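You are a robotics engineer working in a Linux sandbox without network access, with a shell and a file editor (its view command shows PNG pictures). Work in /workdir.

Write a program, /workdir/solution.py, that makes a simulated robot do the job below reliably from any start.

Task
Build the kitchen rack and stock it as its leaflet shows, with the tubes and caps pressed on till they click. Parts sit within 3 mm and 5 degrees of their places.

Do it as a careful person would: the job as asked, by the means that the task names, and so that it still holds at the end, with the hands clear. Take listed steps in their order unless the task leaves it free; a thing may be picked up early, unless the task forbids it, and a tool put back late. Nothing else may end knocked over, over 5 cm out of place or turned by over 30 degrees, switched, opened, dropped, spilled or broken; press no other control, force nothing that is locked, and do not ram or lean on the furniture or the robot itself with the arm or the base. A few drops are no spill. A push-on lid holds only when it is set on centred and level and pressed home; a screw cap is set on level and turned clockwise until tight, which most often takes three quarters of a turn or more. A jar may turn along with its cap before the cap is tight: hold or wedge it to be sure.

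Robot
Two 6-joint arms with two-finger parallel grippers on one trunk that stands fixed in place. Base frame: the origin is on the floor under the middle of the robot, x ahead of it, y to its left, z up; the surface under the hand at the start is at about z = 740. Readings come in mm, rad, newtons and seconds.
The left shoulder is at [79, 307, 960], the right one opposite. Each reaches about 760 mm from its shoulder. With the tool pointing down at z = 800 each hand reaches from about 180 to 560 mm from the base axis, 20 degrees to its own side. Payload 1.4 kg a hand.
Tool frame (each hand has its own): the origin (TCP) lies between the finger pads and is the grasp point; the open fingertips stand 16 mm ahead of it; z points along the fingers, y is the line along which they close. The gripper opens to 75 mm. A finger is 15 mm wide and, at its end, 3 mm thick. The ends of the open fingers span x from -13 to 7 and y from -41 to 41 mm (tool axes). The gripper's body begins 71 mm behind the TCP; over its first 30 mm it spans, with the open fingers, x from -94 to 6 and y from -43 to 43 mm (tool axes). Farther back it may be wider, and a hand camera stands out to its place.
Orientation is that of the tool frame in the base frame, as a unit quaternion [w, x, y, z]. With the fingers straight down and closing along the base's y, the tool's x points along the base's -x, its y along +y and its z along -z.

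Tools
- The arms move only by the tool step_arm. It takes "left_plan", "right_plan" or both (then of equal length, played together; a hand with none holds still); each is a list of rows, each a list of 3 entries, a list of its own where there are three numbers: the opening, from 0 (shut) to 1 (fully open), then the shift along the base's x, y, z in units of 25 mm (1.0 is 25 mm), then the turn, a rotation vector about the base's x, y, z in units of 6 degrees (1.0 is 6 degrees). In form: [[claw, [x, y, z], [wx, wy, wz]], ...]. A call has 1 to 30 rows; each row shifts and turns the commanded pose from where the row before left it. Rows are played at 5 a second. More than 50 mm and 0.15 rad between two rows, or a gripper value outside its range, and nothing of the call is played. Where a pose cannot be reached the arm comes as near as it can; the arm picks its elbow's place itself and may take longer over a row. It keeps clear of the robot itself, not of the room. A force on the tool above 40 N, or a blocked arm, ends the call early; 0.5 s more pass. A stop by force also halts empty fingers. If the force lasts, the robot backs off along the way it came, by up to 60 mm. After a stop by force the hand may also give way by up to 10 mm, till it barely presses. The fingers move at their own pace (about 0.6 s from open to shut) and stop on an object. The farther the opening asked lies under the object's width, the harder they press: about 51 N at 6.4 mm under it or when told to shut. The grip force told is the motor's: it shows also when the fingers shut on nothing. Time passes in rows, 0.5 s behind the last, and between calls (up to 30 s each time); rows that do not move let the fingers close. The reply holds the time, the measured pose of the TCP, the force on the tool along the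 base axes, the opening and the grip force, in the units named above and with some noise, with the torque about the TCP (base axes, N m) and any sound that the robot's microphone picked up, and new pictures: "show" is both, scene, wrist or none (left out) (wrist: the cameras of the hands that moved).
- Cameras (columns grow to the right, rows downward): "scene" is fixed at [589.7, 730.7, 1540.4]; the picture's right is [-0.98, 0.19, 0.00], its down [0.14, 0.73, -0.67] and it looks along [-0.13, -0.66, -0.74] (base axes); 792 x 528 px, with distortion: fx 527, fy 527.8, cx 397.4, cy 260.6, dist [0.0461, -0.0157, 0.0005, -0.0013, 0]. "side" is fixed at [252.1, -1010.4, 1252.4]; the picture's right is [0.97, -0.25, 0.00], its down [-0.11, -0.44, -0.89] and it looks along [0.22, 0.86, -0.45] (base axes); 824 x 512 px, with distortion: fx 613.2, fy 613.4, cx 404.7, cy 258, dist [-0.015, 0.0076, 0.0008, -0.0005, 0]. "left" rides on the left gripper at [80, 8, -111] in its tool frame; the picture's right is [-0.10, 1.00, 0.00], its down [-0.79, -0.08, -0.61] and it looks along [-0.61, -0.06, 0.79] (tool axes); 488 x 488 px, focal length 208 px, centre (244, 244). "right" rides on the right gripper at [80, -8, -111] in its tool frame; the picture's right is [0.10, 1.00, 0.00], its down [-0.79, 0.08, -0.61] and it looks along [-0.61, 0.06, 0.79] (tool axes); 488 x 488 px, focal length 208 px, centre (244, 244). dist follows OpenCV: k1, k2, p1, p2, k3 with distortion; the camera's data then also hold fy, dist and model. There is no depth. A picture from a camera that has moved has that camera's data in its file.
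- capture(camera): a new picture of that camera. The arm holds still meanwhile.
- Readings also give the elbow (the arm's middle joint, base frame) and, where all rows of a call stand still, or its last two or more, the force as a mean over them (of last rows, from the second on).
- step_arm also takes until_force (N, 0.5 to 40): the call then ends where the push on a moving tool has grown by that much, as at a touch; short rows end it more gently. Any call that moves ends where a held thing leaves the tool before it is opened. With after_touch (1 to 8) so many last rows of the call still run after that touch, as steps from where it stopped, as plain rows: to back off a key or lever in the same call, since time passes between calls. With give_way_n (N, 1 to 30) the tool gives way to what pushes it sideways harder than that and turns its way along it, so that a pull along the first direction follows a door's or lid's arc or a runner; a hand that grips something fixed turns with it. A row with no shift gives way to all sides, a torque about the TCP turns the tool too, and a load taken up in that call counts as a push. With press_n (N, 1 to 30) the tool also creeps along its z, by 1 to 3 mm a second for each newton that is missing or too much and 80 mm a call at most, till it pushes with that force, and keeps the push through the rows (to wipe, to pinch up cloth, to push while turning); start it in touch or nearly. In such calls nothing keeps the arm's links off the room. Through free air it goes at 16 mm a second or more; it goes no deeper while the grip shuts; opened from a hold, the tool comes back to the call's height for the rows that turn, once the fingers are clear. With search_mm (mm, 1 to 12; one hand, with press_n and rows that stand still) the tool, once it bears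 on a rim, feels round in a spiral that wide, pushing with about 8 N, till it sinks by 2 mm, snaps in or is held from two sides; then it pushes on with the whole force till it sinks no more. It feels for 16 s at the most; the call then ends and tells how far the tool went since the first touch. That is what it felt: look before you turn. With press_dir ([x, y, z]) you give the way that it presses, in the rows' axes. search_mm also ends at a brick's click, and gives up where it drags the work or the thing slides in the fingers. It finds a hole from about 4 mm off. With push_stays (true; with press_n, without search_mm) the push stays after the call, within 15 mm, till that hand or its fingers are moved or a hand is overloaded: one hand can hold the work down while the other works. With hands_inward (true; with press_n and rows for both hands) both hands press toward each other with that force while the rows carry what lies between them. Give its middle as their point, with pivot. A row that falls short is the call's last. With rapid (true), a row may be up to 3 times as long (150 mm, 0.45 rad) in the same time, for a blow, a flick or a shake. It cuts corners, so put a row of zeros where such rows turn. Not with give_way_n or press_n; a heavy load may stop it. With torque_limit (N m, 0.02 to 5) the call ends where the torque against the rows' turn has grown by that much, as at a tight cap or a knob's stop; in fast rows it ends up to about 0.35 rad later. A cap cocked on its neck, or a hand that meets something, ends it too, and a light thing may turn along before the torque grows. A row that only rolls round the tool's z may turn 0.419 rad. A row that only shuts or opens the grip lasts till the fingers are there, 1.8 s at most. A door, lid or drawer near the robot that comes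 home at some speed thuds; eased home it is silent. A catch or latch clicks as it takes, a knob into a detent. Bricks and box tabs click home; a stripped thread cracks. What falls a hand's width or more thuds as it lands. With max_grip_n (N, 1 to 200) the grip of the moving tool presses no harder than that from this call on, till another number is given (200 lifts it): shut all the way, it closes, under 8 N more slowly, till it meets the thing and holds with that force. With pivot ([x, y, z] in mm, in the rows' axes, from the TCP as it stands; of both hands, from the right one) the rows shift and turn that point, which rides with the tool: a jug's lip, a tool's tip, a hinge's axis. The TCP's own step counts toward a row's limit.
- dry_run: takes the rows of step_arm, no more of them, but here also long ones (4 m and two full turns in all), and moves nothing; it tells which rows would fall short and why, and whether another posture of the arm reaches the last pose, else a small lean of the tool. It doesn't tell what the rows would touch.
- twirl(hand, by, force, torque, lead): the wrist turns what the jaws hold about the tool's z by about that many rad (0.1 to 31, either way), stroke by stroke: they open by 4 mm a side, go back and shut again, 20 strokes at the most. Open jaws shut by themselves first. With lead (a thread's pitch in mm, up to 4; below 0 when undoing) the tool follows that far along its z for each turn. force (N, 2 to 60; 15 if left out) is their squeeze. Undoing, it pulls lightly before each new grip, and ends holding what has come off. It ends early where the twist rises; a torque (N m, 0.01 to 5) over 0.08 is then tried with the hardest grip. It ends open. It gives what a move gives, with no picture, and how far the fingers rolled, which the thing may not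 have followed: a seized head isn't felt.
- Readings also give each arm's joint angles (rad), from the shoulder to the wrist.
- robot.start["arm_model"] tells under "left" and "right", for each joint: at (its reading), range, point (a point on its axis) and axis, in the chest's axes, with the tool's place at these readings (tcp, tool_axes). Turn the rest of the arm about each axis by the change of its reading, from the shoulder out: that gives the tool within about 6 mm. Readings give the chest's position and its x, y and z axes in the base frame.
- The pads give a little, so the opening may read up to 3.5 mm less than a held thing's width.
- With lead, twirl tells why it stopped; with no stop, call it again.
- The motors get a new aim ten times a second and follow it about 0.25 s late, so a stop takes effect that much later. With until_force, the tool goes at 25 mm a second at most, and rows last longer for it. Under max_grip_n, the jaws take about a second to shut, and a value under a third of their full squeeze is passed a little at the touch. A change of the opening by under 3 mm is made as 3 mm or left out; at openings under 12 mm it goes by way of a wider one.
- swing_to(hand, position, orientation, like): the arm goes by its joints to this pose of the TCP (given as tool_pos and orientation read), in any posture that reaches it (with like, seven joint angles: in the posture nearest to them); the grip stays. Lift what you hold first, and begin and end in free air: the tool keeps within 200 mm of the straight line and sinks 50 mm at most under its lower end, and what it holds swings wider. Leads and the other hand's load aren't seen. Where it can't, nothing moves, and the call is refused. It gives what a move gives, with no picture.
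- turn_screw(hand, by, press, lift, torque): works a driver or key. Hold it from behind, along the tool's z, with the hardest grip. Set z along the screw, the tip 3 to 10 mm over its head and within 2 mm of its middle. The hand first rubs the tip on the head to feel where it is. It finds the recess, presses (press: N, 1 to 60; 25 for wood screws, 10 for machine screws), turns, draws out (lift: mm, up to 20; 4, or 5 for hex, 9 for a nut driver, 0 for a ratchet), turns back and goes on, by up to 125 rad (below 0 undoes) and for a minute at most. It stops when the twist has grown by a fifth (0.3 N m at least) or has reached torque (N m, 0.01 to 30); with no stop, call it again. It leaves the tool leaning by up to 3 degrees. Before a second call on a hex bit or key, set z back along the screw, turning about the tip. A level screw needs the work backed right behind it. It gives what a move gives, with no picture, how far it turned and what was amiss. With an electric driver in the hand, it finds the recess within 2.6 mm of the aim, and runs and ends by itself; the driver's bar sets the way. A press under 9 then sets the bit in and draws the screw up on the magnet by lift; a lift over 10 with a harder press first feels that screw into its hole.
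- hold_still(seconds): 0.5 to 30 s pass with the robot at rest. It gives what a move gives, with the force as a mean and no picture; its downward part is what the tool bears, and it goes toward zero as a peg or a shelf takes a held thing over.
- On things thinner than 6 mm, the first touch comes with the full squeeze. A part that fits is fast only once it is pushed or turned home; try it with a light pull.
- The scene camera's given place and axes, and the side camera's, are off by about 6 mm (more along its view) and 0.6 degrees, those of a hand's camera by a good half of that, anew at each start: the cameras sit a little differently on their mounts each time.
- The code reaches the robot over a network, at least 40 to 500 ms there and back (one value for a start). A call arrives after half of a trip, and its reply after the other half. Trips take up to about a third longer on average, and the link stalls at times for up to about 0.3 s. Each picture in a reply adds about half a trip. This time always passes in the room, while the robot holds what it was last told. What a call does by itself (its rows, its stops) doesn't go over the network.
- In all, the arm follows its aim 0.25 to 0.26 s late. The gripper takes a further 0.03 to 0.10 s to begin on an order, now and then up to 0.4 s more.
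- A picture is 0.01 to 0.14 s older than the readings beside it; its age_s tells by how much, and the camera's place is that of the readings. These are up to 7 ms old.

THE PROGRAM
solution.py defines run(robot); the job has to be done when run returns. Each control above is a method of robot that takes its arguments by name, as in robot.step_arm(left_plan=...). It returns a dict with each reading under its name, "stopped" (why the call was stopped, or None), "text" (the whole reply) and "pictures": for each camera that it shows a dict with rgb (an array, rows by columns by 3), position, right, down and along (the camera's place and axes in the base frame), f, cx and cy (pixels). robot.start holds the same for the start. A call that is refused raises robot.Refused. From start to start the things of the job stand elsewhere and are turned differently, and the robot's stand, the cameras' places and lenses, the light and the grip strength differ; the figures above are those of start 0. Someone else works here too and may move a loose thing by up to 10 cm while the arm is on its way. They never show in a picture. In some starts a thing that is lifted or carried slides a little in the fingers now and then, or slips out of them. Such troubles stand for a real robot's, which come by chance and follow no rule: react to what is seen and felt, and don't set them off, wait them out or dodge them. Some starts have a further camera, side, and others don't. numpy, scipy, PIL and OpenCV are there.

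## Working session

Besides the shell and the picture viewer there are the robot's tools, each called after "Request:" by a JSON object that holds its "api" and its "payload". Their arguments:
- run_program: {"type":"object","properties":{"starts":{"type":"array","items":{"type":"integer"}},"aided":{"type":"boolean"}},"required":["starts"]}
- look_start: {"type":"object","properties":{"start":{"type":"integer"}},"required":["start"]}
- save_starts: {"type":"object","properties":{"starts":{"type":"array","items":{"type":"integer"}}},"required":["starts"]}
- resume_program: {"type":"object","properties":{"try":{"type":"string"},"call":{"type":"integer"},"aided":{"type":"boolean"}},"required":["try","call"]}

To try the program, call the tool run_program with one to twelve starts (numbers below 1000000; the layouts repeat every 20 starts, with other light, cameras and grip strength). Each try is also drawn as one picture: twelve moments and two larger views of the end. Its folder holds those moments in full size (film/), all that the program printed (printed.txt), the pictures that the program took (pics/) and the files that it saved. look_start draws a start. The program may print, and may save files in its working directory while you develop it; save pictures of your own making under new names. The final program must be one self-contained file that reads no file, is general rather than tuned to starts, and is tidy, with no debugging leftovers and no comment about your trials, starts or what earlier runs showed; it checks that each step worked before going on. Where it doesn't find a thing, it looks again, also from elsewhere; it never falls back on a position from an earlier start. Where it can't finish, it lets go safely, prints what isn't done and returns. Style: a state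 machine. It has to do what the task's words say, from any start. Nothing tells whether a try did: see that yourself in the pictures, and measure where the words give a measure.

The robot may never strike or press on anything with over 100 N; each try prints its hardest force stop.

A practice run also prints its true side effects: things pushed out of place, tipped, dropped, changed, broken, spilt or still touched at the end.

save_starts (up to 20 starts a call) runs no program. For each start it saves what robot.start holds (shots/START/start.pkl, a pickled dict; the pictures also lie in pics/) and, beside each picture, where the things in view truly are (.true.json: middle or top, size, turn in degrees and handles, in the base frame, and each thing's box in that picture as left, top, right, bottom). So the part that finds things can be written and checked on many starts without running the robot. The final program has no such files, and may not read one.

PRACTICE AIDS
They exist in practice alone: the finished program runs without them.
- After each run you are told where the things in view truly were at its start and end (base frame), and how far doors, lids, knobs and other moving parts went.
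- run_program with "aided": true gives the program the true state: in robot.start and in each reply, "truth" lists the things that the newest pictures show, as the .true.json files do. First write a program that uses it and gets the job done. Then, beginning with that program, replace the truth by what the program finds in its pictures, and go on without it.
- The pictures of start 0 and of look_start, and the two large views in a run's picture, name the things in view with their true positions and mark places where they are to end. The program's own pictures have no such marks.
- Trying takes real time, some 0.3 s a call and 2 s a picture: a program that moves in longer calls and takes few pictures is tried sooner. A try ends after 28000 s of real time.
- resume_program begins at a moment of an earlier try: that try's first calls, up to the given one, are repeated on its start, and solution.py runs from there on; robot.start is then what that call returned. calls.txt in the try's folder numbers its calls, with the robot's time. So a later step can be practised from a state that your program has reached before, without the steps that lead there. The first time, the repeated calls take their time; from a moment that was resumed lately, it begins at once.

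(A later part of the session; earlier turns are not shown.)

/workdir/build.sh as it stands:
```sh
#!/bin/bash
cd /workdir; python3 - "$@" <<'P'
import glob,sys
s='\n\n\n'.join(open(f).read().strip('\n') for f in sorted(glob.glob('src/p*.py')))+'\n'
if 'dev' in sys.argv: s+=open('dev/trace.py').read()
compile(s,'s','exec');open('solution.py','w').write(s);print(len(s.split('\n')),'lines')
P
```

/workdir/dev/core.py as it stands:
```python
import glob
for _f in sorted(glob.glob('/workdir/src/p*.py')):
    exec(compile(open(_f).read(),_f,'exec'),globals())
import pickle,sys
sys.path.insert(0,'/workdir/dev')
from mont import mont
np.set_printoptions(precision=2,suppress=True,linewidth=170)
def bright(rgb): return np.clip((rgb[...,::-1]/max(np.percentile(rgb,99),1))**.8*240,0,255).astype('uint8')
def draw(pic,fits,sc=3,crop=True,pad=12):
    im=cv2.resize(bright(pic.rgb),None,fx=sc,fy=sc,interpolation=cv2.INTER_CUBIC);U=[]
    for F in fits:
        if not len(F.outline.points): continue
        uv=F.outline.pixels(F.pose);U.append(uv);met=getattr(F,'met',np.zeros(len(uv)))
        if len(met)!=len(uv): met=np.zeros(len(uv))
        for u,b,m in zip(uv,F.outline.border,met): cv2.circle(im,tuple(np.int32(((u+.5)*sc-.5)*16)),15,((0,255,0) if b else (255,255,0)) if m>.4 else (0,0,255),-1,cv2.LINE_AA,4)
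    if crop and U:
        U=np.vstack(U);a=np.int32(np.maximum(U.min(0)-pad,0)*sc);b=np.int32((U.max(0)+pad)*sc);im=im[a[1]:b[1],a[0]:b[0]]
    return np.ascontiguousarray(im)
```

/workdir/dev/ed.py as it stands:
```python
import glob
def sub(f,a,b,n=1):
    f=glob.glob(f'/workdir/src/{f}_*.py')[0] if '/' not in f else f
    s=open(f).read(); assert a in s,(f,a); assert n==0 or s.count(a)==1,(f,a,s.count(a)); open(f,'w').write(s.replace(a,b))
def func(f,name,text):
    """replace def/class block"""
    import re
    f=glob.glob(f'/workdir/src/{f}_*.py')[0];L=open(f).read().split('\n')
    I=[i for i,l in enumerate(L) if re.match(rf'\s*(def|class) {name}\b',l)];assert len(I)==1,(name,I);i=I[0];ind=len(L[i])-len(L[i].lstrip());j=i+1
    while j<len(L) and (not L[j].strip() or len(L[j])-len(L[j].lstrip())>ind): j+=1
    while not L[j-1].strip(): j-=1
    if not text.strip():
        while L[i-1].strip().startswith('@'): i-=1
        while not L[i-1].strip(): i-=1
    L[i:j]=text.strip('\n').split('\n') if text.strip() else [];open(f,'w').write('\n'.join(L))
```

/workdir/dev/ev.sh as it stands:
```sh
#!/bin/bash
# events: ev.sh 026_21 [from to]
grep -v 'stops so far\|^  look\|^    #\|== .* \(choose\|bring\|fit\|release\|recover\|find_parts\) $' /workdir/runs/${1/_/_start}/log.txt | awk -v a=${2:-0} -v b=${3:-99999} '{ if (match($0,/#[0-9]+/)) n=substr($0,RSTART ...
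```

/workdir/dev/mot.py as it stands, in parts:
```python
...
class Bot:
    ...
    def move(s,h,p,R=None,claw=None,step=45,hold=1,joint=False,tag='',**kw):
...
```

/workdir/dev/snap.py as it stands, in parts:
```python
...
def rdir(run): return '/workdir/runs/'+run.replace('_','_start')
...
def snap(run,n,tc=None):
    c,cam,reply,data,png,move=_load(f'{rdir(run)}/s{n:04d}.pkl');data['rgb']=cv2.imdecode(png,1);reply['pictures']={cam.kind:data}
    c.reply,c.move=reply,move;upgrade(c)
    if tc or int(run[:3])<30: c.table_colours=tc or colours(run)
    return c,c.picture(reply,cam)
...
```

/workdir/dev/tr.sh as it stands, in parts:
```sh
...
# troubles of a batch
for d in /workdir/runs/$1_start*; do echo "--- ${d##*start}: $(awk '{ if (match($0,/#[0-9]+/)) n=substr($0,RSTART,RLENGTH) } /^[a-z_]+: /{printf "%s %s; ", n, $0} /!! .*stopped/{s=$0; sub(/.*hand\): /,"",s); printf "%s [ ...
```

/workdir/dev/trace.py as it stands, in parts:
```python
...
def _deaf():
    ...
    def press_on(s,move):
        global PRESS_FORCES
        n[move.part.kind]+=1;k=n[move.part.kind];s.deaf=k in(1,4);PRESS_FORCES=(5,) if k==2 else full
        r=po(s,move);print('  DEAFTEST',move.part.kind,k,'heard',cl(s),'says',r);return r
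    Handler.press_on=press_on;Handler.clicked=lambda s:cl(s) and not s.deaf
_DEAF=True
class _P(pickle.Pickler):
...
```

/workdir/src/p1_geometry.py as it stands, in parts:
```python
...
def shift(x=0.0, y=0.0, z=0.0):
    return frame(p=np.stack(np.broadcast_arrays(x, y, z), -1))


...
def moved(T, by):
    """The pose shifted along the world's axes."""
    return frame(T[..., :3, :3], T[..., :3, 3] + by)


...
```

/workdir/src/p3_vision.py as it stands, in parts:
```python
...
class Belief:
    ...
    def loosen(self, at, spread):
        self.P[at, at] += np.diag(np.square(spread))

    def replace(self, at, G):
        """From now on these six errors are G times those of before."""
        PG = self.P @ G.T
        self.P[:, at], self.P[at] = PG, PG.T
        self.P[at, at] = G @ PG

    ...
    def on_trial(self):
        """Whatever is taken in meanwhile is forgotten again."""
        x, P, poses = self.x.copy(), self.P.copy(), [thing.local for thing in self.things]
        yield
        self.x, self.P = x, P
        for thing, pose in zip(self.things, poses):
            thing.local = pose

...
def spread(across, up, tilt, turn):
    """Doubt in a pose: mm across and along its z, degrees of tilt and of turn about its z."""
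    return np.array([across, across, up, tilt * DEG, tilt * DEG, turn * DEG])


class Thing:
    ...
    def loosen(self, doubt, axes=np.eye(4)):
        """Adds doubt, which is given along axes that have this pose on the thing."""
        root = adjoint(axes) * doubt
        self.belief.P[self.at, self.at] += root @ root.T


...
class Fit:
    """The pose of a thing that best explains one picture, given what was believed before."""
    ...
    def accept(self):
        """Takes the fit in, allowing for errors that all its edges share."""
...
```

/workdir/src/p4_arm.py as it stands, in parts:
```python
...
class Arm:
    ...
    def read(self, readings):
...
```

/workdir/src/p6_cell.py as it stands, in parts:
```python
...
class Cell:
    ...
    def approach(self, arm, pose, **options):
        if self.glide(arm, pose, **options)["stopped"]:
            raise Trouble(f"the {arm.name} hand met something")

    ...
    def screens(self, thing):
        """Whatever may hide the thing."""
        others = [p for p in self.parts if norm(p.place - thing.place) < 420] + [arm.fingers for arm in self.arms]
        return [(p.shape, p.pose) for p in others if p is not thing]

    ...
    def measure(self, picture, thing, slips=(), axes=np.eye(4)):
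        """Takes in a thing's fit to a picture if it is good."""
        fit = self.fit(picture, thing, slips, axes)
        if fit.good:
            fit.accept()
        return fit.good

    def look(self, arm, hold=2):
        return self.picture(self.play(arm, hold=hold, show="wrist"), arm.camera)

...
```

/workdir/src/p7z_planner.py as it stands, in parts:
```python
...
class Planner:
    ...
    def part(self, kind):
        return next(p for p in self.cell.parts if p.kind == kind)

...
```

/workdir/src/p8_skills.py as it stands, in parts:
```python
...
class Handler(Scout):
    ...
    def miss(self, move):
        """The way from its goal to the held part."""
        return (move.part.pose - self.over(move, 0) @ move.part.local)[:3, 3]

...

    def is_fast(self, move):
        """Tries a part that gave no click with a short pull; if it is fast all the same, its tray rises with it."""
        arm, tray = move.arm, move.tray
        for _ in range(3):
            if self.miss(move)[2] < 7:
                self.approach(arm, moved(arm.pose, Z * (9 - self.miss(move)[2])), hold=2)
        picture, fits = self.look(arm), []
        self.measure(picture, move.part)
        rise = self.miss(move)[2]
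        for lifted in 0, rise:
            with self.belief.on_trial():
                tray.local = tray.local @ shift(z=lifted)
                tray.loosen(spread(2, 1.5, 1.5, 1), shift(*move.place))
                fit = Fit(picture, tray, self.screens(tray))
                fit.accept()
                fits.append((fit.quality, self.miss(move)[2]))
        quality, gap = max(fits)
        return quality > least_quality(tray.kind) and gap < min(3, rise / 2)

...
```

```bash
cd /workdir/dev; cat > pull.py <<E
from snap import *
import re
def test(run,n):
    c,p=snap(run,n);move=c.move;tray=move.tray;c.measure(p,move.part);rise=c.miss(move)[2];out=[]
    for lifted in 0,rise:
        with c.belief.on_trial():
            tray.local=tray.local@shift(z=lifted);tray.loosen(spread(2,1.5,1.5,1),shift(*move.place))
            fit=Fit(p,tray,c.screens(tray));fit.accept();out.append(f'q{fit.quality:.2f} gap {c.miss(move)[2]:5.1f}')
    with c.belief.on_trial():
        tray.loosen(spread(5,5,2.5,2),shift(*move.place))
        for _ in range(1):
            fit=Fit(p,tray,c.screens(tray));fit.accept();out.append(f'|| q{fit.quality:.2f} gap {c.miss(move)[2]:5.1f}')
    print(run,n,move.part.kind[:5],f'rise {rise:.1f}',*out)
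for run in '035_83 035_85 035_86 035_96'.split():
    L=open(rdir(run)+'/log.txt').read().split('\n')
    for i,l in enumerate(L):
        if 'DEAFTEST' in l:
            for k in L[i-3:i+2]:
                m=re.match(r'  look #(\d+)',k)
                if m and len(k.split('|'))==3 and k.split('|')[1][:5]==k.split('|')[2][:5]: test(run,int(m[1]))
print()
for run in sorted(glob.glob('/workdir/runs/030_*'))[:6]:
    L=open(run+'/log.txt').read().split('\n');run=run.split('/')[-1].replace('start','')
    for i,l in enumerate(L):
        m=re.match(r'  look #(\d+)',l);k=re.match(r'    #(\d+) \S+ miss \[([^]]*)\]',L[i-1])
        if m and k and 5<float(k[2].split()[2])<10:
            try: test(run,int(m[1]))
            except Exception as e: print(run,m[1],e)
E
python3 pull.py
```

```text
035_83 284 long  rise 7.4 q0.86 gap   3.5 q0.86 gap   0.7 || q0.86 gap   1.3
035_83 304 long  rise 9.1 q0.87 gap   3.5 q0.87 gap  -0.1 || q0.87 gap   0.8
035_83 335 long  rise 9.1 q0.86 gap   3.3 q0.87 gap  -0.1 || q0.87 gap   0.5
035_83 396 long  rise 7.3 q0.82 gap   3.4 q0.82 gap   0.3 || q0.82 gap   0.4
035_83 610 short rise 7.4 q0.80 gap   3.6 q0.81 gap  -0.2 || q0.80 gap   1.2
035_83 644 short rise 8.4 q0.77 gap   9.1 q0.81 gap   5.5 || q0.78 gap   9.6
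035_83 687 short rise 7.9 q0.73 gap   4.8 q0.75 gap   1.6 || q0.75 gap   2.9
035_83 868 cap rise 9.0 q0.65 gap   3.1 q0.66 gap   1.9 || q0.61 gap   2.6
035_83 900 cap rise 8.5 q0.69 gap   8.4 q0.67 gap   7.4 || q0.69 gap   8.4
035_83 946 cap rise 8.2 q0.69 gap   0.6 q0.67 gap  -0.6 || q0.66 gap  -0.6
035_85 221 long  rise 6.6 q0.85 gap   2.3 q0.83 gap  -0.0 || q0.84 gap   0.1
035_85 255 long  rise 8.2 q0.88 gap   8.3 q0.88 gap   5.2 || q0.87 gap   8.4
035_85 297 long  rise 7.7 q0.76 gap   4.7 q0.86 gap  -0.4 || q0.86 gap  -0.3
035_85 469 short rise 8.5 q0.79 gap   3.6 q0.80 gap   0.6 || q0.80 gap   1.2
035_85 503 short rise 8.5 q0.88 gap   8.6 q0.81 gap   5.9 || q0.88 gap   8.6
035_85 544 short rise 8.5 q0.84 gap   3.0 q0.84 gap   0.1 || q0.86 gap   0.8
035_85 729 cap rise 8.4 q0.70 gap   3.7 q0.79 gap   0.2 || q0.78 gap   0.6
035_85 764 cap rise 9.3 q0.85 gap   9.2 q0.78 gap   7.3 || q0.85 gap   9.2
035_85 808 cap rise 8.2 q0.78 gap   1.8 q0.88 gap   0.5 || q0.84 gap   0.6
035_86 177 long  rise 6.8 q0.86 gap   1.0 q0.87 gap  -1.4 || q0.86 gap  -1.6
035_86 214 long  rise 9.5 q0.92 gap   9.8 q0.93 gap   6.3 || q0.92 gap  10.1
035_86 254 long  rise 5.4 q0.81 gap   2.1 q0.91 gap   0.3 || q0.87 gap   0.1
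035_86 469 short rise 5.6 q0.91 gap   2.2 q0.91 gap   0.4 || q0.91 gap   1.0
035_86 503 short rise 8.5 q0.88 gap   8.2 q0.89 gap   5.1 || q0.88 gap   8.1
035_86 570 short rise 8.3 q0.84 gap   2.1 q0.88 gap  -2.0 || q0.88 gap  -2.8
035_86 789 cap rise 7.3 q0.68 gap  -2.7 q0.81 gap  -3.3 || q0.66 gap  -3.5
035_96 202 long  rise 6.2 q0.91 gap   0.8 q0.85 gap   0.3 || q0.84 gap   0.4
035_96 238 long  rise 9.4 q0.90 gap   9.4 q0.89 gap   5.9 || q0.90 gap   9.4
035_96 320 long  rise 9.4 q0.76 gap   4.0 q0.79 gap   1.0 || q0.77 gap   4.7
035_96 484 short rise 9.1 q0.61 gap   7.3 q0.87 gap  -0.4 || q0.69 gap   2.0
035_96 569 short rise 8.4 q0.57 gap   3.8 q0.54 gap  -0.1 || q0.60 gap  -0.0
035_96 783 short rise 8.1 q0.17 gap   8.5 q0.14 gap   0.9 || q0.15 gap  12.2
035_96 824 short rise 7.4 q0.15 gap   7.5 q0.13 gap   1.8 || q0.18 gap  11.5
035_96 854 short rise 8.7 q0.15 gap   8.0 q0.16 gap   1.3 || q0.18 gap  19.4
035_96 895 short rise 8.3 q0.18 gap   9.9 q0.14 gap   2.0 || q0.16 gap   8.7

030_42 373 'NoneType' object has no attribute 'local'
```

```bash
cd /workdir/dev; python3 - <<E
from ed import *
func('p8','is_fast','''
    def is_fast(self, move):
        """Tries a part that gave no click with a short pull; if it is fast all the same, its tray rises with it."""
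        arm, tray = move.arm, move.tray
        for _ in range(3):
            if self.miss(move)[2] < 7:
                self.approach(arm, moved(arm.pose, Z * (9 - self.miss(move)[2])), hold=2)
        picture = self.look(arm)
        self.measure(picture, move.part)
        rise = self.miss(move)[2]
        with self.belief.on_trial():
            tray.local = tray.local @ shift(z=rise)
            tray.loosen(spread(2, 1.5, 1.5, 1), shift(*move.place))
            fit = Fit(picture, tray, self.screens(tray))
            fit.accept()
            return fit.quality > 0.35 and self.miss(move)[2] < 0.42 * rise
''')
s=open('trace.py').read();open('trace.py','w').write(s.replace('_DEAF=True','_DEAF=False'))
E
grep -n -A22 'def on_trial' ../src/p3_vision.py | head -30; ./ev.sh 035_85 820 969; sed -n '/^== #85[0-9] .* take/,/^== #86[4-9]/p' ../runs/035_start85/log.txt | cut -c1-330
```

```text
36:    def on_trial(self):
37-        """Whatever is taken in meanwhile is forgotten again."""
38-        x, P, poses = self.x.copy(), self.P.copy(), [thing.local for thing in self.things]
39-        yield
40-        self.x, self.P = x, P
41-        for thing, pose in zip(self.things, poses):
42-            thing.local = pose
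43-
44-    def update(self, G, step, information):
45-        """Takes in a fit that moved the twist G x by step and added this information on it."""
46-        PG = self.P @ G.T
47-        S = G @ PG
48-        self.x += PG @ np.linalg.solve(S + 1e-12 * np.eye(6), step)
49-        self.P -= PG @ np.linalg.solve(information @ S + np.eye(6), information) @ PG.T
50-        self.P = (self.P + self.P.T) / 2
51-        for thing in self.things:
52-            change = nudge(self.x[thing.at])
53-            thing.local, self.x[thing.at] = thing.local @ change, 0
54-            into_new_axes = adjoint(inverse(change))
55-            self.P[thing.at] = into_new_axes @ self.P[thing.at]
56-            self.P[:, thing.at] = self.P[:, thing.at] @ into_new_axes.T
57-
58-
 DEAFTEST cap 5 heard True says True
#850 cap left cost 3 from [691 11 739] to [287 -202 944] orange shelf grip 8 open 42/42 sl 21 27
 ?? #863 left hand out of reach, approached as far as the arm can: row 26 (row 26: the arm can't that pose from this posture; short by 11 mm and 0 rad
bring: the left arm was stopped on its way
#877 cap left cost 10 from [693 11 739] to [288 -201 944] orange shelf grip 8 open 42/42 sl 19 28
 DEAFTEST cap 6 heard False says False
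 DEAFTEST cap 7 heard False says False
 DEAFTEST cap 8 heard True says True
#942 yellow box left cost -3 from [558 153 739] to [343 -104 929] orange shelf grip 15 open 75/75 sl 129 45
#968 finish 
The rack is built and stocked.
END t 1831 calls 969 cpu 84
== #850 t1589.8 take cap left cost 3.2 from [691.5  11.4 739.7] to [ 287.2 -202.2  944.3] orange shelf grip 8 at [ 0.  0. 12.] open 42.0/42.0 z [0.71, -0.35, -0.62] -> z [-0.32, -0.72, -0.62] x [0.25, 0.56, -0.79] slack 21 27
  look #852 l yellow b NO q0.96 n11 s1.4 f0.06 v0.00 [0.2 1.  0.8][-0.2  0.  -0.1] T[-1 -4  0]y-0t0/0 | cap q0.90 n28 s1.1 f0.76 v1.00 [ 3.3 -0.8 -0.3][ 0.1 -0.  -0. ] T[-3 -3  0]t0/0
  look #854 l yellow b NO q0.93 n12 s0.8 f0.04 v0.00 [-0.   0.1  0.7][ 0. -0.  0.] T[-1 -4  0]y-0t0/0 | cap q0.88 n28 s1.8 f0.73 v1.00 [-0.2 -1.1  0.1][ 0.1 -0.1  0. ] T[-3 -3  0]t0/0
    #860 t1608.8  lead [-1.1 -1.6 -3.7] F[ 3.5 -1.9 -0.2] w22.9 g58.4
  look #862 l cap NO q0.60 n25 s2.9 [-3.9  0.2  1.4][ 0.6 -0.9 -0. ] T[-3 -2 -1]t1/0 | cap NO q0.62 n25 s2.5 [-4.   0.2  1.3][ 0.6 -1.3 -0. ] T[-3 -2 -1]t1/0 | cap NO q0.65 n22 s2.3 [0.2 0.4 0.4][ 1.3 -5.  -0. ] T[-3 -2 -1]t1/0 | cap NO q0.58 n28 s2.4 [-4.9  0.4 -0.6][ 1.3 -0.1 -0. ] T[-2 -3  0]t1/14 | cap q0.72 n22 s1.2 [-0.5  
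== #862 t1612.3 bring 
   ?? #863 left hand out of reach, approached as far as the arm can: row 26 (row 26: the arm can't take that pose from this posture; short by 11.0 mm and 0.035 rad)
bring: the left arm was stopped on its way
== #863 t1618.8 recover 
    #870 t1634.0  lead [ 5.5 -0.4  2.1] F[-9.3  4.4  2.4] w41.9 g0.0
  look #872 l cap q0.85 n29 s0.7 f0.77 v1.00 [-0.   1.6  0.5][ 0.1 -0.1  0. ] T[-4 -1  0]t0/0
  look #877 r orange s NO q0.82 n94 s0.6 [-0.1  0.5 -0.1][-0.  -0.2  0.5] T[-1 -1 -2]y-0t0/0 | orange s NO q0.73 n115 s2.5 [-0.1 30.5 -0.1][ 0.1 -0.1  0.5] T[29 -1 -2]y-0t0/0 | orange s NO q0.75 n116 s2.5 [-30.1   0.5  -0.2][ 0.1 -0.1  0.5] T[-1 29 -2]y-0t0/0 | orange s NO q0.75 n122 s2.5 [30.   0.5 -0.1][ 0.  -0.1  0.5] T[ -1 -
== #877 t1651.8 find_parts 
== #877 t1651.8 choose 
== #877 t1651.8 take cap left cost 10.7 from [693.4  11.2 739.7] to [ 288.4 -201.6  944.3] orange shelf grip 8 at [ 0.  0. 12.] open 42.0/42.0 z [0.71, -0.35, -0.62] -> z [-0.31, -0.72, -0.62] x [0.24, 0.56, -0.79] slack 19 28
  look #880 l yellow b NO q0.90 n12 s2.7 f0.00 v0.00 [-0.9  2.9  1.4][-0.1  0.2 -0. ] T[-1 -4  0]y-0t0/0 | cap q0.90 n29 s1.4 f0.76 v1.00 [ 0.3  4.2 -0.6][ 0.1 -0.   0. ] T[-5 -5  0]t0/0
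  look #882 l yellow b NO q0.93 n13 s1.2 f0.03 v0.00 [0.1 0.8 0.6][-0.  -0.1 -0. ] T[-1 -4  0]y-0t0/0 | cap q0.87 n28 s3.5 [-1.  -2.6  0.3][ 0.1 -0.1  0. ] T[-4 -4  0]t0/0 | cap NO q0.87 n28 s0.5 f0.72 v1.00 [-0.9 -2.7  0.3][ 0.  -0.1  0. ] T[-5 -5  0]t0/0
    #887 t1685.3  lead [ 0.7 -0.5  3. ] F[ 1.4 -0.7 -0.6] w23.0 g58.2
  look #889 l cap q0.80 n25 s1.5 [-2.4 -0.1  1.1][-0.2  0.4 -0. ] T[-3 -2 -1]t0/0
== #889 t1688.9 bring 
  look #891 l cap q0.90 n25 s1.6 [-1.7 -0.1  0.5][-0.  -0.1 -0. ] T[ 0 -2 -1]t0/0 | orange s q0.85 n47 s1.9 [-0.  -0.9 -1.8][-0.  -0.  -0.6] T[-1 -2 -2]y-0t0/0 | cap q0.80 n26 s1.7 [ 0.4 -0.2 -0. ][-0.5 -0.1  0.1] T[-2 -1 -1]t0/1
  look #894 l cap q0.90 n25 s1.3 [-1.1 -0.1  0.3][-0.  -0.1 -0. ] T[-1 -2 -4]t0/0 | orange s q0.77 n46 s2.5 [ 0.7 -0.4  0.8][ 0.4 -0.2 -0.1] T[-1 -2 -2]y-0t0/0 | cap q0.79 n21 s1.5 [ 0.4 -0.1  0.5][-0.2  0.2  0.1] T[-2 -1 -2]t0/1
  look #897 l cap q0.91 n25 s0.9 [-0.7 -0.   0.2][-0.  -0.1  0. ] T[ 0 -3 -2]t1/1 | orange s q0.78 n46 s1.4 [ 0.4 -0.3 -0.6][ 0.1 -0.1  0. ] T[ 0 -2 -2]y-0t0/0 | cap q0.76 n19 s1.2 [ 0.4 -0.1  0.1][-0.2 -0.   0.1] T[-2 -1 -2]t0/1
== #899 t1708.0 fit 
    #900 t1709.5 miss [ 0.  -0.  14.7] [-0.1 -0.2 -0.1] lead [ 2.3 -1.2 -2.5] F[-0.2  0.8  0.1] w23.0 g58.0
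    #901 t1711.0 miss [-0.3 -0.3 13.6] [-0.5  0.1 -0. ] lead [ 2.1 -1.4 -4.7] F[ 3.7 -3.3  6.1] w23.0 g58.2
    #902 t1712.4 miss [-0.8 -1.1 12.9] [-0.6  0.1 -0.1] lead [ 3.4 -0.2 -8.3] F[-2.3  3.8  4. ] w23.0 g58.0
    #903 t1713.9 miss [-1.1 -1.9 11.7] [-1.1  0.3 -0.3] lead [  3.7   0.8 -15.3] F[ 1.6  0.8 10.2] w23.0 g58.3
    #904 t1715.4 miss [-1.  -5.  11.2] [-2.3  0.4 -0.8] lead [  4.4   4.7 -23.9] F[-1.8  5.3 11.3] w23.0 g57.8
    #905 t1717.3 miss [-1.2 -4.  17. ] [-2.2  0.2 -0.9] lead [ 0.1 -1.  -6.5] F[-5.   6.8 -2.4] w23.0 g58.3
  DEAFTEST cap 6 heard False says False
    #906 t1719.0 miss [ 0.4 -3.2 33.8] [-0.9 -0.1 -0.3] lead [-0.2 -0.3 -6.9] F[-5.3  7.  -2.2] w23.0 g58.5
    #907 t1720.0 miss [-1.3 -2.3 26.7] [ 0.3 -0.  -0.2] lead [-0.1 -0.7 -7.4] F[-0.3  1.2  2.1] w23.0 g57.6
    #908 t1721.3 miss [-1.2 -2.2 26.2] [ 0.3 -0.1 -0.2] lead [-0.2 -0.8 -7. ] F[0.1 0.9 1.9] w23.0 g58.3
  look #908 l cap q0.91 n25 s0.8 [-0.5  0.   0.1][-0. -0.  0.] T[-1 -3 -2]t0/0 | orange s q0.80 n47 s1.6 [ 1.8 -0.2 -0.7][ 0.2 -0.1  0.1] T[ 0 -2 -2]y-0t0/0 | cap q0.78 n19 s1.5 [ 0.6 -0.   0.3][-0.3  0.1  0.3] T[-2 -2 -2]t0/1
    #909 t1722.7 miss [-3.6 -0.2 15.8] [ 1.   0.9 -0.1] lead [ 1.8 -2.8 -1.2] F[ 4.6 -4.8  2.2] w23.0 g57.6
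    #910 t1723.8 miss [-1.  -2.9 16.4] [ 0.2  0.2 -0. ] lead [ 1.4 -2.7  0.6] F[ 4.2 -4.4  1.6] w23.0 g58.0
    #911 t1725.1 miss [-1.  -3.2 16.9] [ 0.1  0.2 -0.1] lead [ 1.1 -2.5  0.3] F[ 0.   0.3 -2.3] w23.0 g58.4
  look #911 l cap q0.91 n25 s0.7 [-0.4 -0.   0.1][-0.  -0.1  0. ] T[-1 -3 -3]t0/0 | orange s q0.81 n41 s1.4 [ 0.2 -0.   0.6][ 0.  -0.2  0. ] T[ 0 -2 -2]y-1t0/0 | cap q0.79 n19 s1.0 [ 0.2 -0.1  0.2][-0.1  0.   0. ] T[-2 -2 -2]t0/1
    #912 t1726.9 miss [-0.5 -2.9 17.2] [-0.1 -0.3  0.5] lead [ 1.  -2.3  0.3] F[ 6.1 -6.5  1.5] w23.0 g57.8
    #913 t1728.4 miss [-0.  -4.3 18.6] [-0.5 -0.4  0.5] lead [-0.  -0.8 -4.4] F[-3.   4.6 -1.8] w23.0 g58.0
    #914 t1729.9 miss [-1.  -2.6 14.2] [-0.  -0.2  0.4] lead [-0.2 -1.2 -5.9] F[ 1.4 -1.1  2.6] w23.0 g58.6
    #915 t1731.3 miss [-1.9 -4.2 14. ] [-0.7 -0.1 -0.5] lead [ -0.1  -0.4 -10.2] F[-0.2  1.1  5.4] w23.0 g58.2
    #916 t1732.7 miss [-3.4 -8.4 12. ] [-2.2  0.1 -1.2] lead [  2.    4.2 -18.1] F[ 2.1  0.9 11.4] w23.0 g58.0
    #917 t1734.6 miss [-3.9 -8.5 15.4] [-2.3  0.2 -1.3] lead [ 0.3  0.  -3.2] F[ 0.4  0.2 -0.8] w23.0 g57.7
  DEAFTEST cap 7 heard False says False
    #918 t1736.3 miss [-0.5  1.4 33.6] [-0.2  0.  -0.3] lead [ 1.1  0.9 -5.2] F[-5.2  5.4 -2.4] w23.0 g58.0
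    #919 t1737.4 miss [-1.   5.7 24.4] [ 0.9  0.6 -0.1] lead [ 3.  -1.7 -2.8] F[ 2.8 -4.9  2.8] w23.0 g57.9
    #920 t1738.7 miss [-1.   6.4 21.9] [1.1 0.6 0. ] lead [ 3.2 -2.  -0.6] F[ 4.5 -5.8  1.6] w23.0 g57.9
  look #920 l cap q0.91 n25 s0.7 [-0.3  0.   0.1][ 0. -0.  0.] T[-2 -3 -2]t1/1 | orange s q0.83 n45 s1.1 [-0.3  0.7  0.5][0.2 0.1 0.4] T[ 0 -2 -2]y-1t0/0 | cap q0.71 n20 s1.2 [ 0.5 -0.1  0.1][-0.2 -0.   0.1] T[-3 -3 -2]t0/1
    #921 t1740.1 miss [-0.1  3.4 20.2] [ 0.2  0.2 -0.4] lead [ 4.5 -2.5  0.7] F[-2.   1.5 -1.9] w23.0 g57.9
    #922 t1741.2 miss [ 2.2  2.7 19.2] [-0.2 -0.5  0. ] lead [ 3.6 -2.5  0.5] F[ 5.1 -7.1  1.4] w23.0 g57.7
    #923 t1742.4 miss [ 2.6  2.2 19.5] [-0.3 -0.6  0. ] lead [ 3.  -2.1  0.3] F[ 0.5 -0.9 -1.3] w23.0 g58.6
  look #923 l cap q0.76 n25 s0.8 [-0.4 -0.1  0.1][-0.  0.  0.] T[-1 -3 -3]t1/1 | orange s q0.74 n47 s1.5 [-0.1 -1.1 -0.1][0.  0.  0.2] T[ 1 -2 -2]y-1t0/0 | cap q0.85 n22 s0.5 [ 0.1 -0.1 -0. ][-0. -0.  0.] T[-3 -3 -2]t0/1
    #924 t1744.2 miss [ 2.8  1.9 19.5] [-0.4 -0.5 -0. ] lead [ 2.3 -1.1 -1.9] F[ 0.4 -0.4 -0.5] w23.0 g57.9
    #925 t1745.7 miss [ 1.3  3.7 15.9] [0.2 0.1 0.2] lead [ 2.4 -2.   0. ] F[0.2 0.1 0.2] w23.0 g58.0
    #926 t1747.2 miss [ 0.9  2.8 15.9] [0.1 0.1 0.4] lead [ 2.9 -1.7  0.1] F[-0.7  1.1 -2.2] w23.0 g58.1
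    #927 t1748.7 miss [ 1.8  2.6 17. ] [-0.   0.   0.3] lead [ 1.  -2.1 -2.4] F[-1.7  2.3 -0.8] w23.0 g57.7
    #928 t1750.1 miss [ 1.2  3.4 11.2] [0.2 0.2 0.3] lead [ 1.  -2.7 -1.6] F[ 2.6 -3.6  1.5] w23.0 g58.3
    #929 t1751.6 miss [1.  3.1 8.9] [ 0.1 -0.1 -0.1] lead [ 1.6 -2.7 -1. ] F[ 2.7 -3.6  0. ] w23.0 g58.0
    #930 t1753.1 miss [1.  2.8 5.9] [-0.  -0.1 -0.1] lead [ 1.7 -2.4 -2.3] F[ 3.1 -3.9  1.5] w23.0 g58.5
    #931 t1754.5 miss [1.  2.4 2.3] [-0.2 -0.1 -0.2] lead [ 1.6 -2.2 -2.5] F[ 3.2 -3.8  2.2] w23.0 g58.0
    #933 t1756.5 miss [ 0.3  3.1 -1.3] [-0.  -0.  -0.2] lead [ -0.1  12.7 -21.7] F[ 0.8 -0.4  9.7] w23.0 g57.6
    #934 t1758.2 miss [-0.6  4.5 -3.3] [ 0.4  0.3 -0.2] lead [ -2.2  24.2 -35.4] F[ 0.8 -0.1 16.3] w23.0 g57.9
    #935 t1759.9 miss [-1.8  6.7 -7.4] [ 1.4  0.9 -0.3] lead [ -3.7  32.7 -42.7] F[-0.7  1.6 20.4] w23.0 g57.9
    #936 t1761.5 miss [ -2.4   7.2 -10.7] [ 1.6  1.1 -0.2] lead [ -5.1  43.  -49.6] F[-0.4  0.8 23.5] w23.0 g57.5
    #937 t1763.2 miss [ -2.9   8.5 -13.8] [ 2.   1.3 -0.3] lead [ -7.2  50.3 -54.3] F[ 2.1 -2.7 24.5] w23.0 g57.4
   !! #938 t1764.8  snap
    #938 t1764.8 miss [ -2.3   9.4 -15.8] [ 2.3  1.5 -0.1] lead [-10.7  58.1 -59.8] F[ 0.1 -1.7 28.1] w23.0 g58.4
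    #939 t1766.7 miss [0.6 3.9 1. ] [ 0.2  0.1 -0.2] lead [ 1.3 -3.5 -2.3] F[-2.9  3.4 -2.5] w23.0 g58.1
  DEAFTEST cap 8 heard True says True
== #939 t1766.7 release 
    #940 t1768.3 miss [1.4 2.9 1.6] [-0.1 -0.2 -0.3] lead [ 0.4 -2.9 -2.8] F[ 2.1 -2.6  1.5] w42.0 g0.0
  look #942 l orange s q0.83 n32 s1.7 [-0.6  1.  -0.5][-0.2 -0.2 -1. ] T[ 0 -2 -2]y-0t0/0 | cap q0.80 n26 s0.9 [0.2 0.  0.1][-0.2 -0.1  0.1] T[-2 -2 -2]t0/1 | cap q0.78 n30 s1.0 [-0.1  0.3  0. ][-0.3 -0.1 -0.1] T[ 0  0 -1]t0/0
== #942 t1771.7 choose 
== #942 t1771.7 take yellow box left cost -3.0 from [558.8 153.  739.9] to [ 343.3 -104.1  929.9] orange shelf grip 15 at [ 0.  0. 26.] open 75.0/75.0 z [0.55, -0.16, -0.82] -> z [0.01, -0.58, -0.82] x [-0.0, 0.82, -0.58] slack 129 45
  look #945 l yellow b q0.85 n73 s0.9 f0.68 v0.96 [ 0.   0.1 -0. ][ 0.   0.3 -0.3] T[-1 -4  0]y-0t0/0
  look #947 l yellow b q0.84 n82 s1.0 f0.67 v1.00 [ 0.   0.2 -0.1][-0.1  0.1  0.1] T[-1 -4  0]y-0t0/0
    #949 t1790.2  lead [2.4 0.1 2.2] F[-4.5  1.5  1.8] w54.8 g14.2
  look #951 l yellow b q0.83 n69 s0.9 [ 0.6 -0.2 -0.4][-0.3 -0.4  0.1] T[-2 -3  0]y-1t1/0
== #951 t1793.7 bring 
  look #953 l yellow b q0.78 n69 s0.6 [-0.2 -0.   0.1][-0.1 -0.  -0. ] T[-1 -2  0]y-0t1/0 | orange s q0.93 n14 s0.7 [-0.   0.4 -0.6][ 0.  -0.1 -0. ] T[ 0 -2 -2]y-0t0/0 | cap q0.75 n11 s0.8 [-0.  -0.4 -0.5][-0.1  0.2 -0.1] T[-113   -3   -1]t0/1 | cap q0.62 n18 s1.9 [ 0.4  0.7 -0.2][-0.  -0.4 -0. ] T[ 1 -2 -1]t0/0
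  look #956 l yellow b q0.72 n69 s0.5 [-0.  -0.1 -0. ][ 0. -0. -0.] T[-1 -2 -2]y-0t0/0 | orange s q0.95 n28 s2.2 [ 0.6 -0.5  0.9][-0.   0.1 -0.4] T[-1 -1 -2]y-0t0/0 | cap q0.53 n17 s1.4 [-0.   0.7  0.3][-0.1  0.1  0.1] T[-113   -3   -1]t0/1 | cap q0.60 n19 s1.3 [0.1 0.2 0.3][-0.3 -0.1 -0. ] T[ 0 -2 -1]t0/1
  look #959 l yellow b q0.72 n69 s2.1 [-0.1 -0.   0.2][ 0.   0.1 -0. ] T[-1 -3 -2]y-0t0/0 | orange s q0.85 n40 s3.7 [-0.2  0.5 -0.7][0.6 0.4 0.2] T[-1 -2 -2]y-0t0/0 | orange s NO q0.87 n39 s2.0 [-0.6  0.6  0.3][-0.3  0.3 -0.1] T[-1 -2 -2]y-0t0/0 | cap q0.59 n17 s1.7 [0.1 0.7 0.4][-0.1  0.1  0. ] T[-113   -3   -1]t0/1 | cap q0.57
== #962 t1815.6 fit 
    #963 t1817.2 miss [0.1 0.1 6.9] [ 0.1 -0.2 -0.1] lead [ 0.2 -1.7 -5.2] F[-0.2  1.3  0.5] w54.8 g14.4
    #964 t1818.6 miss [-0.4  0.3  2.4] [ 0.1 -0.1 -0.1] lead [ 0.9 -2.  -5.6] F[ 1.1 -0.4  1.1] w54.8 g14.4
    #965 t1820.1 miss [ 0.7 -0.3 -0.6] [-0.2 -0.2  0. ] lead [-0.5 -2.3 -4.9] F[ 2.2 -1.6  3.6] w54.8 g14.2
== #965 t1820.1 release 
    #966 t1821.7 miss [ 0.5 -1.2 -0.5] [-0.3 -0.3  0. ] lead [ 0.4 -1.  -5.2] F[-1.2  1.8 -0.1] w74.8 g0.1
  look #968 l orange s q0.86 n50 s1.9 [ 1.6 -0.5  0.3][-0.2 -0.2 -0.2] T[-1 -1 -2]y-0t0/0 | cap q0.90 n15 s0.7 [ 0.  -0.2 -0.3][ 0.1 -0.   0. ] T[-1 -1 -2]t0/1 | cap q0.52 n15 s1.5 [-0.3  0.1 -0.5][ 0.1 -0.2 -0.1] T[ 0 -2 -1]t0/1 | cap q0.87 n15 s1.0 [ 0.   0.3 -0.4][-0.1  0.   0.1] T[ 1  0 -1]t0/0 | yellow b q0.80 n62 s0.9 [-0.
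== #968 t1824.9 choose 
== #968 t1824.9 finish 
The rack is built and stocked.
END t 1831.6 calls 969 cpu 84
```

```bash
cd /workdir; ./build.sh dev; grep -c '_DEAF=False' solution.py
```

```text
2655 lines
1
```

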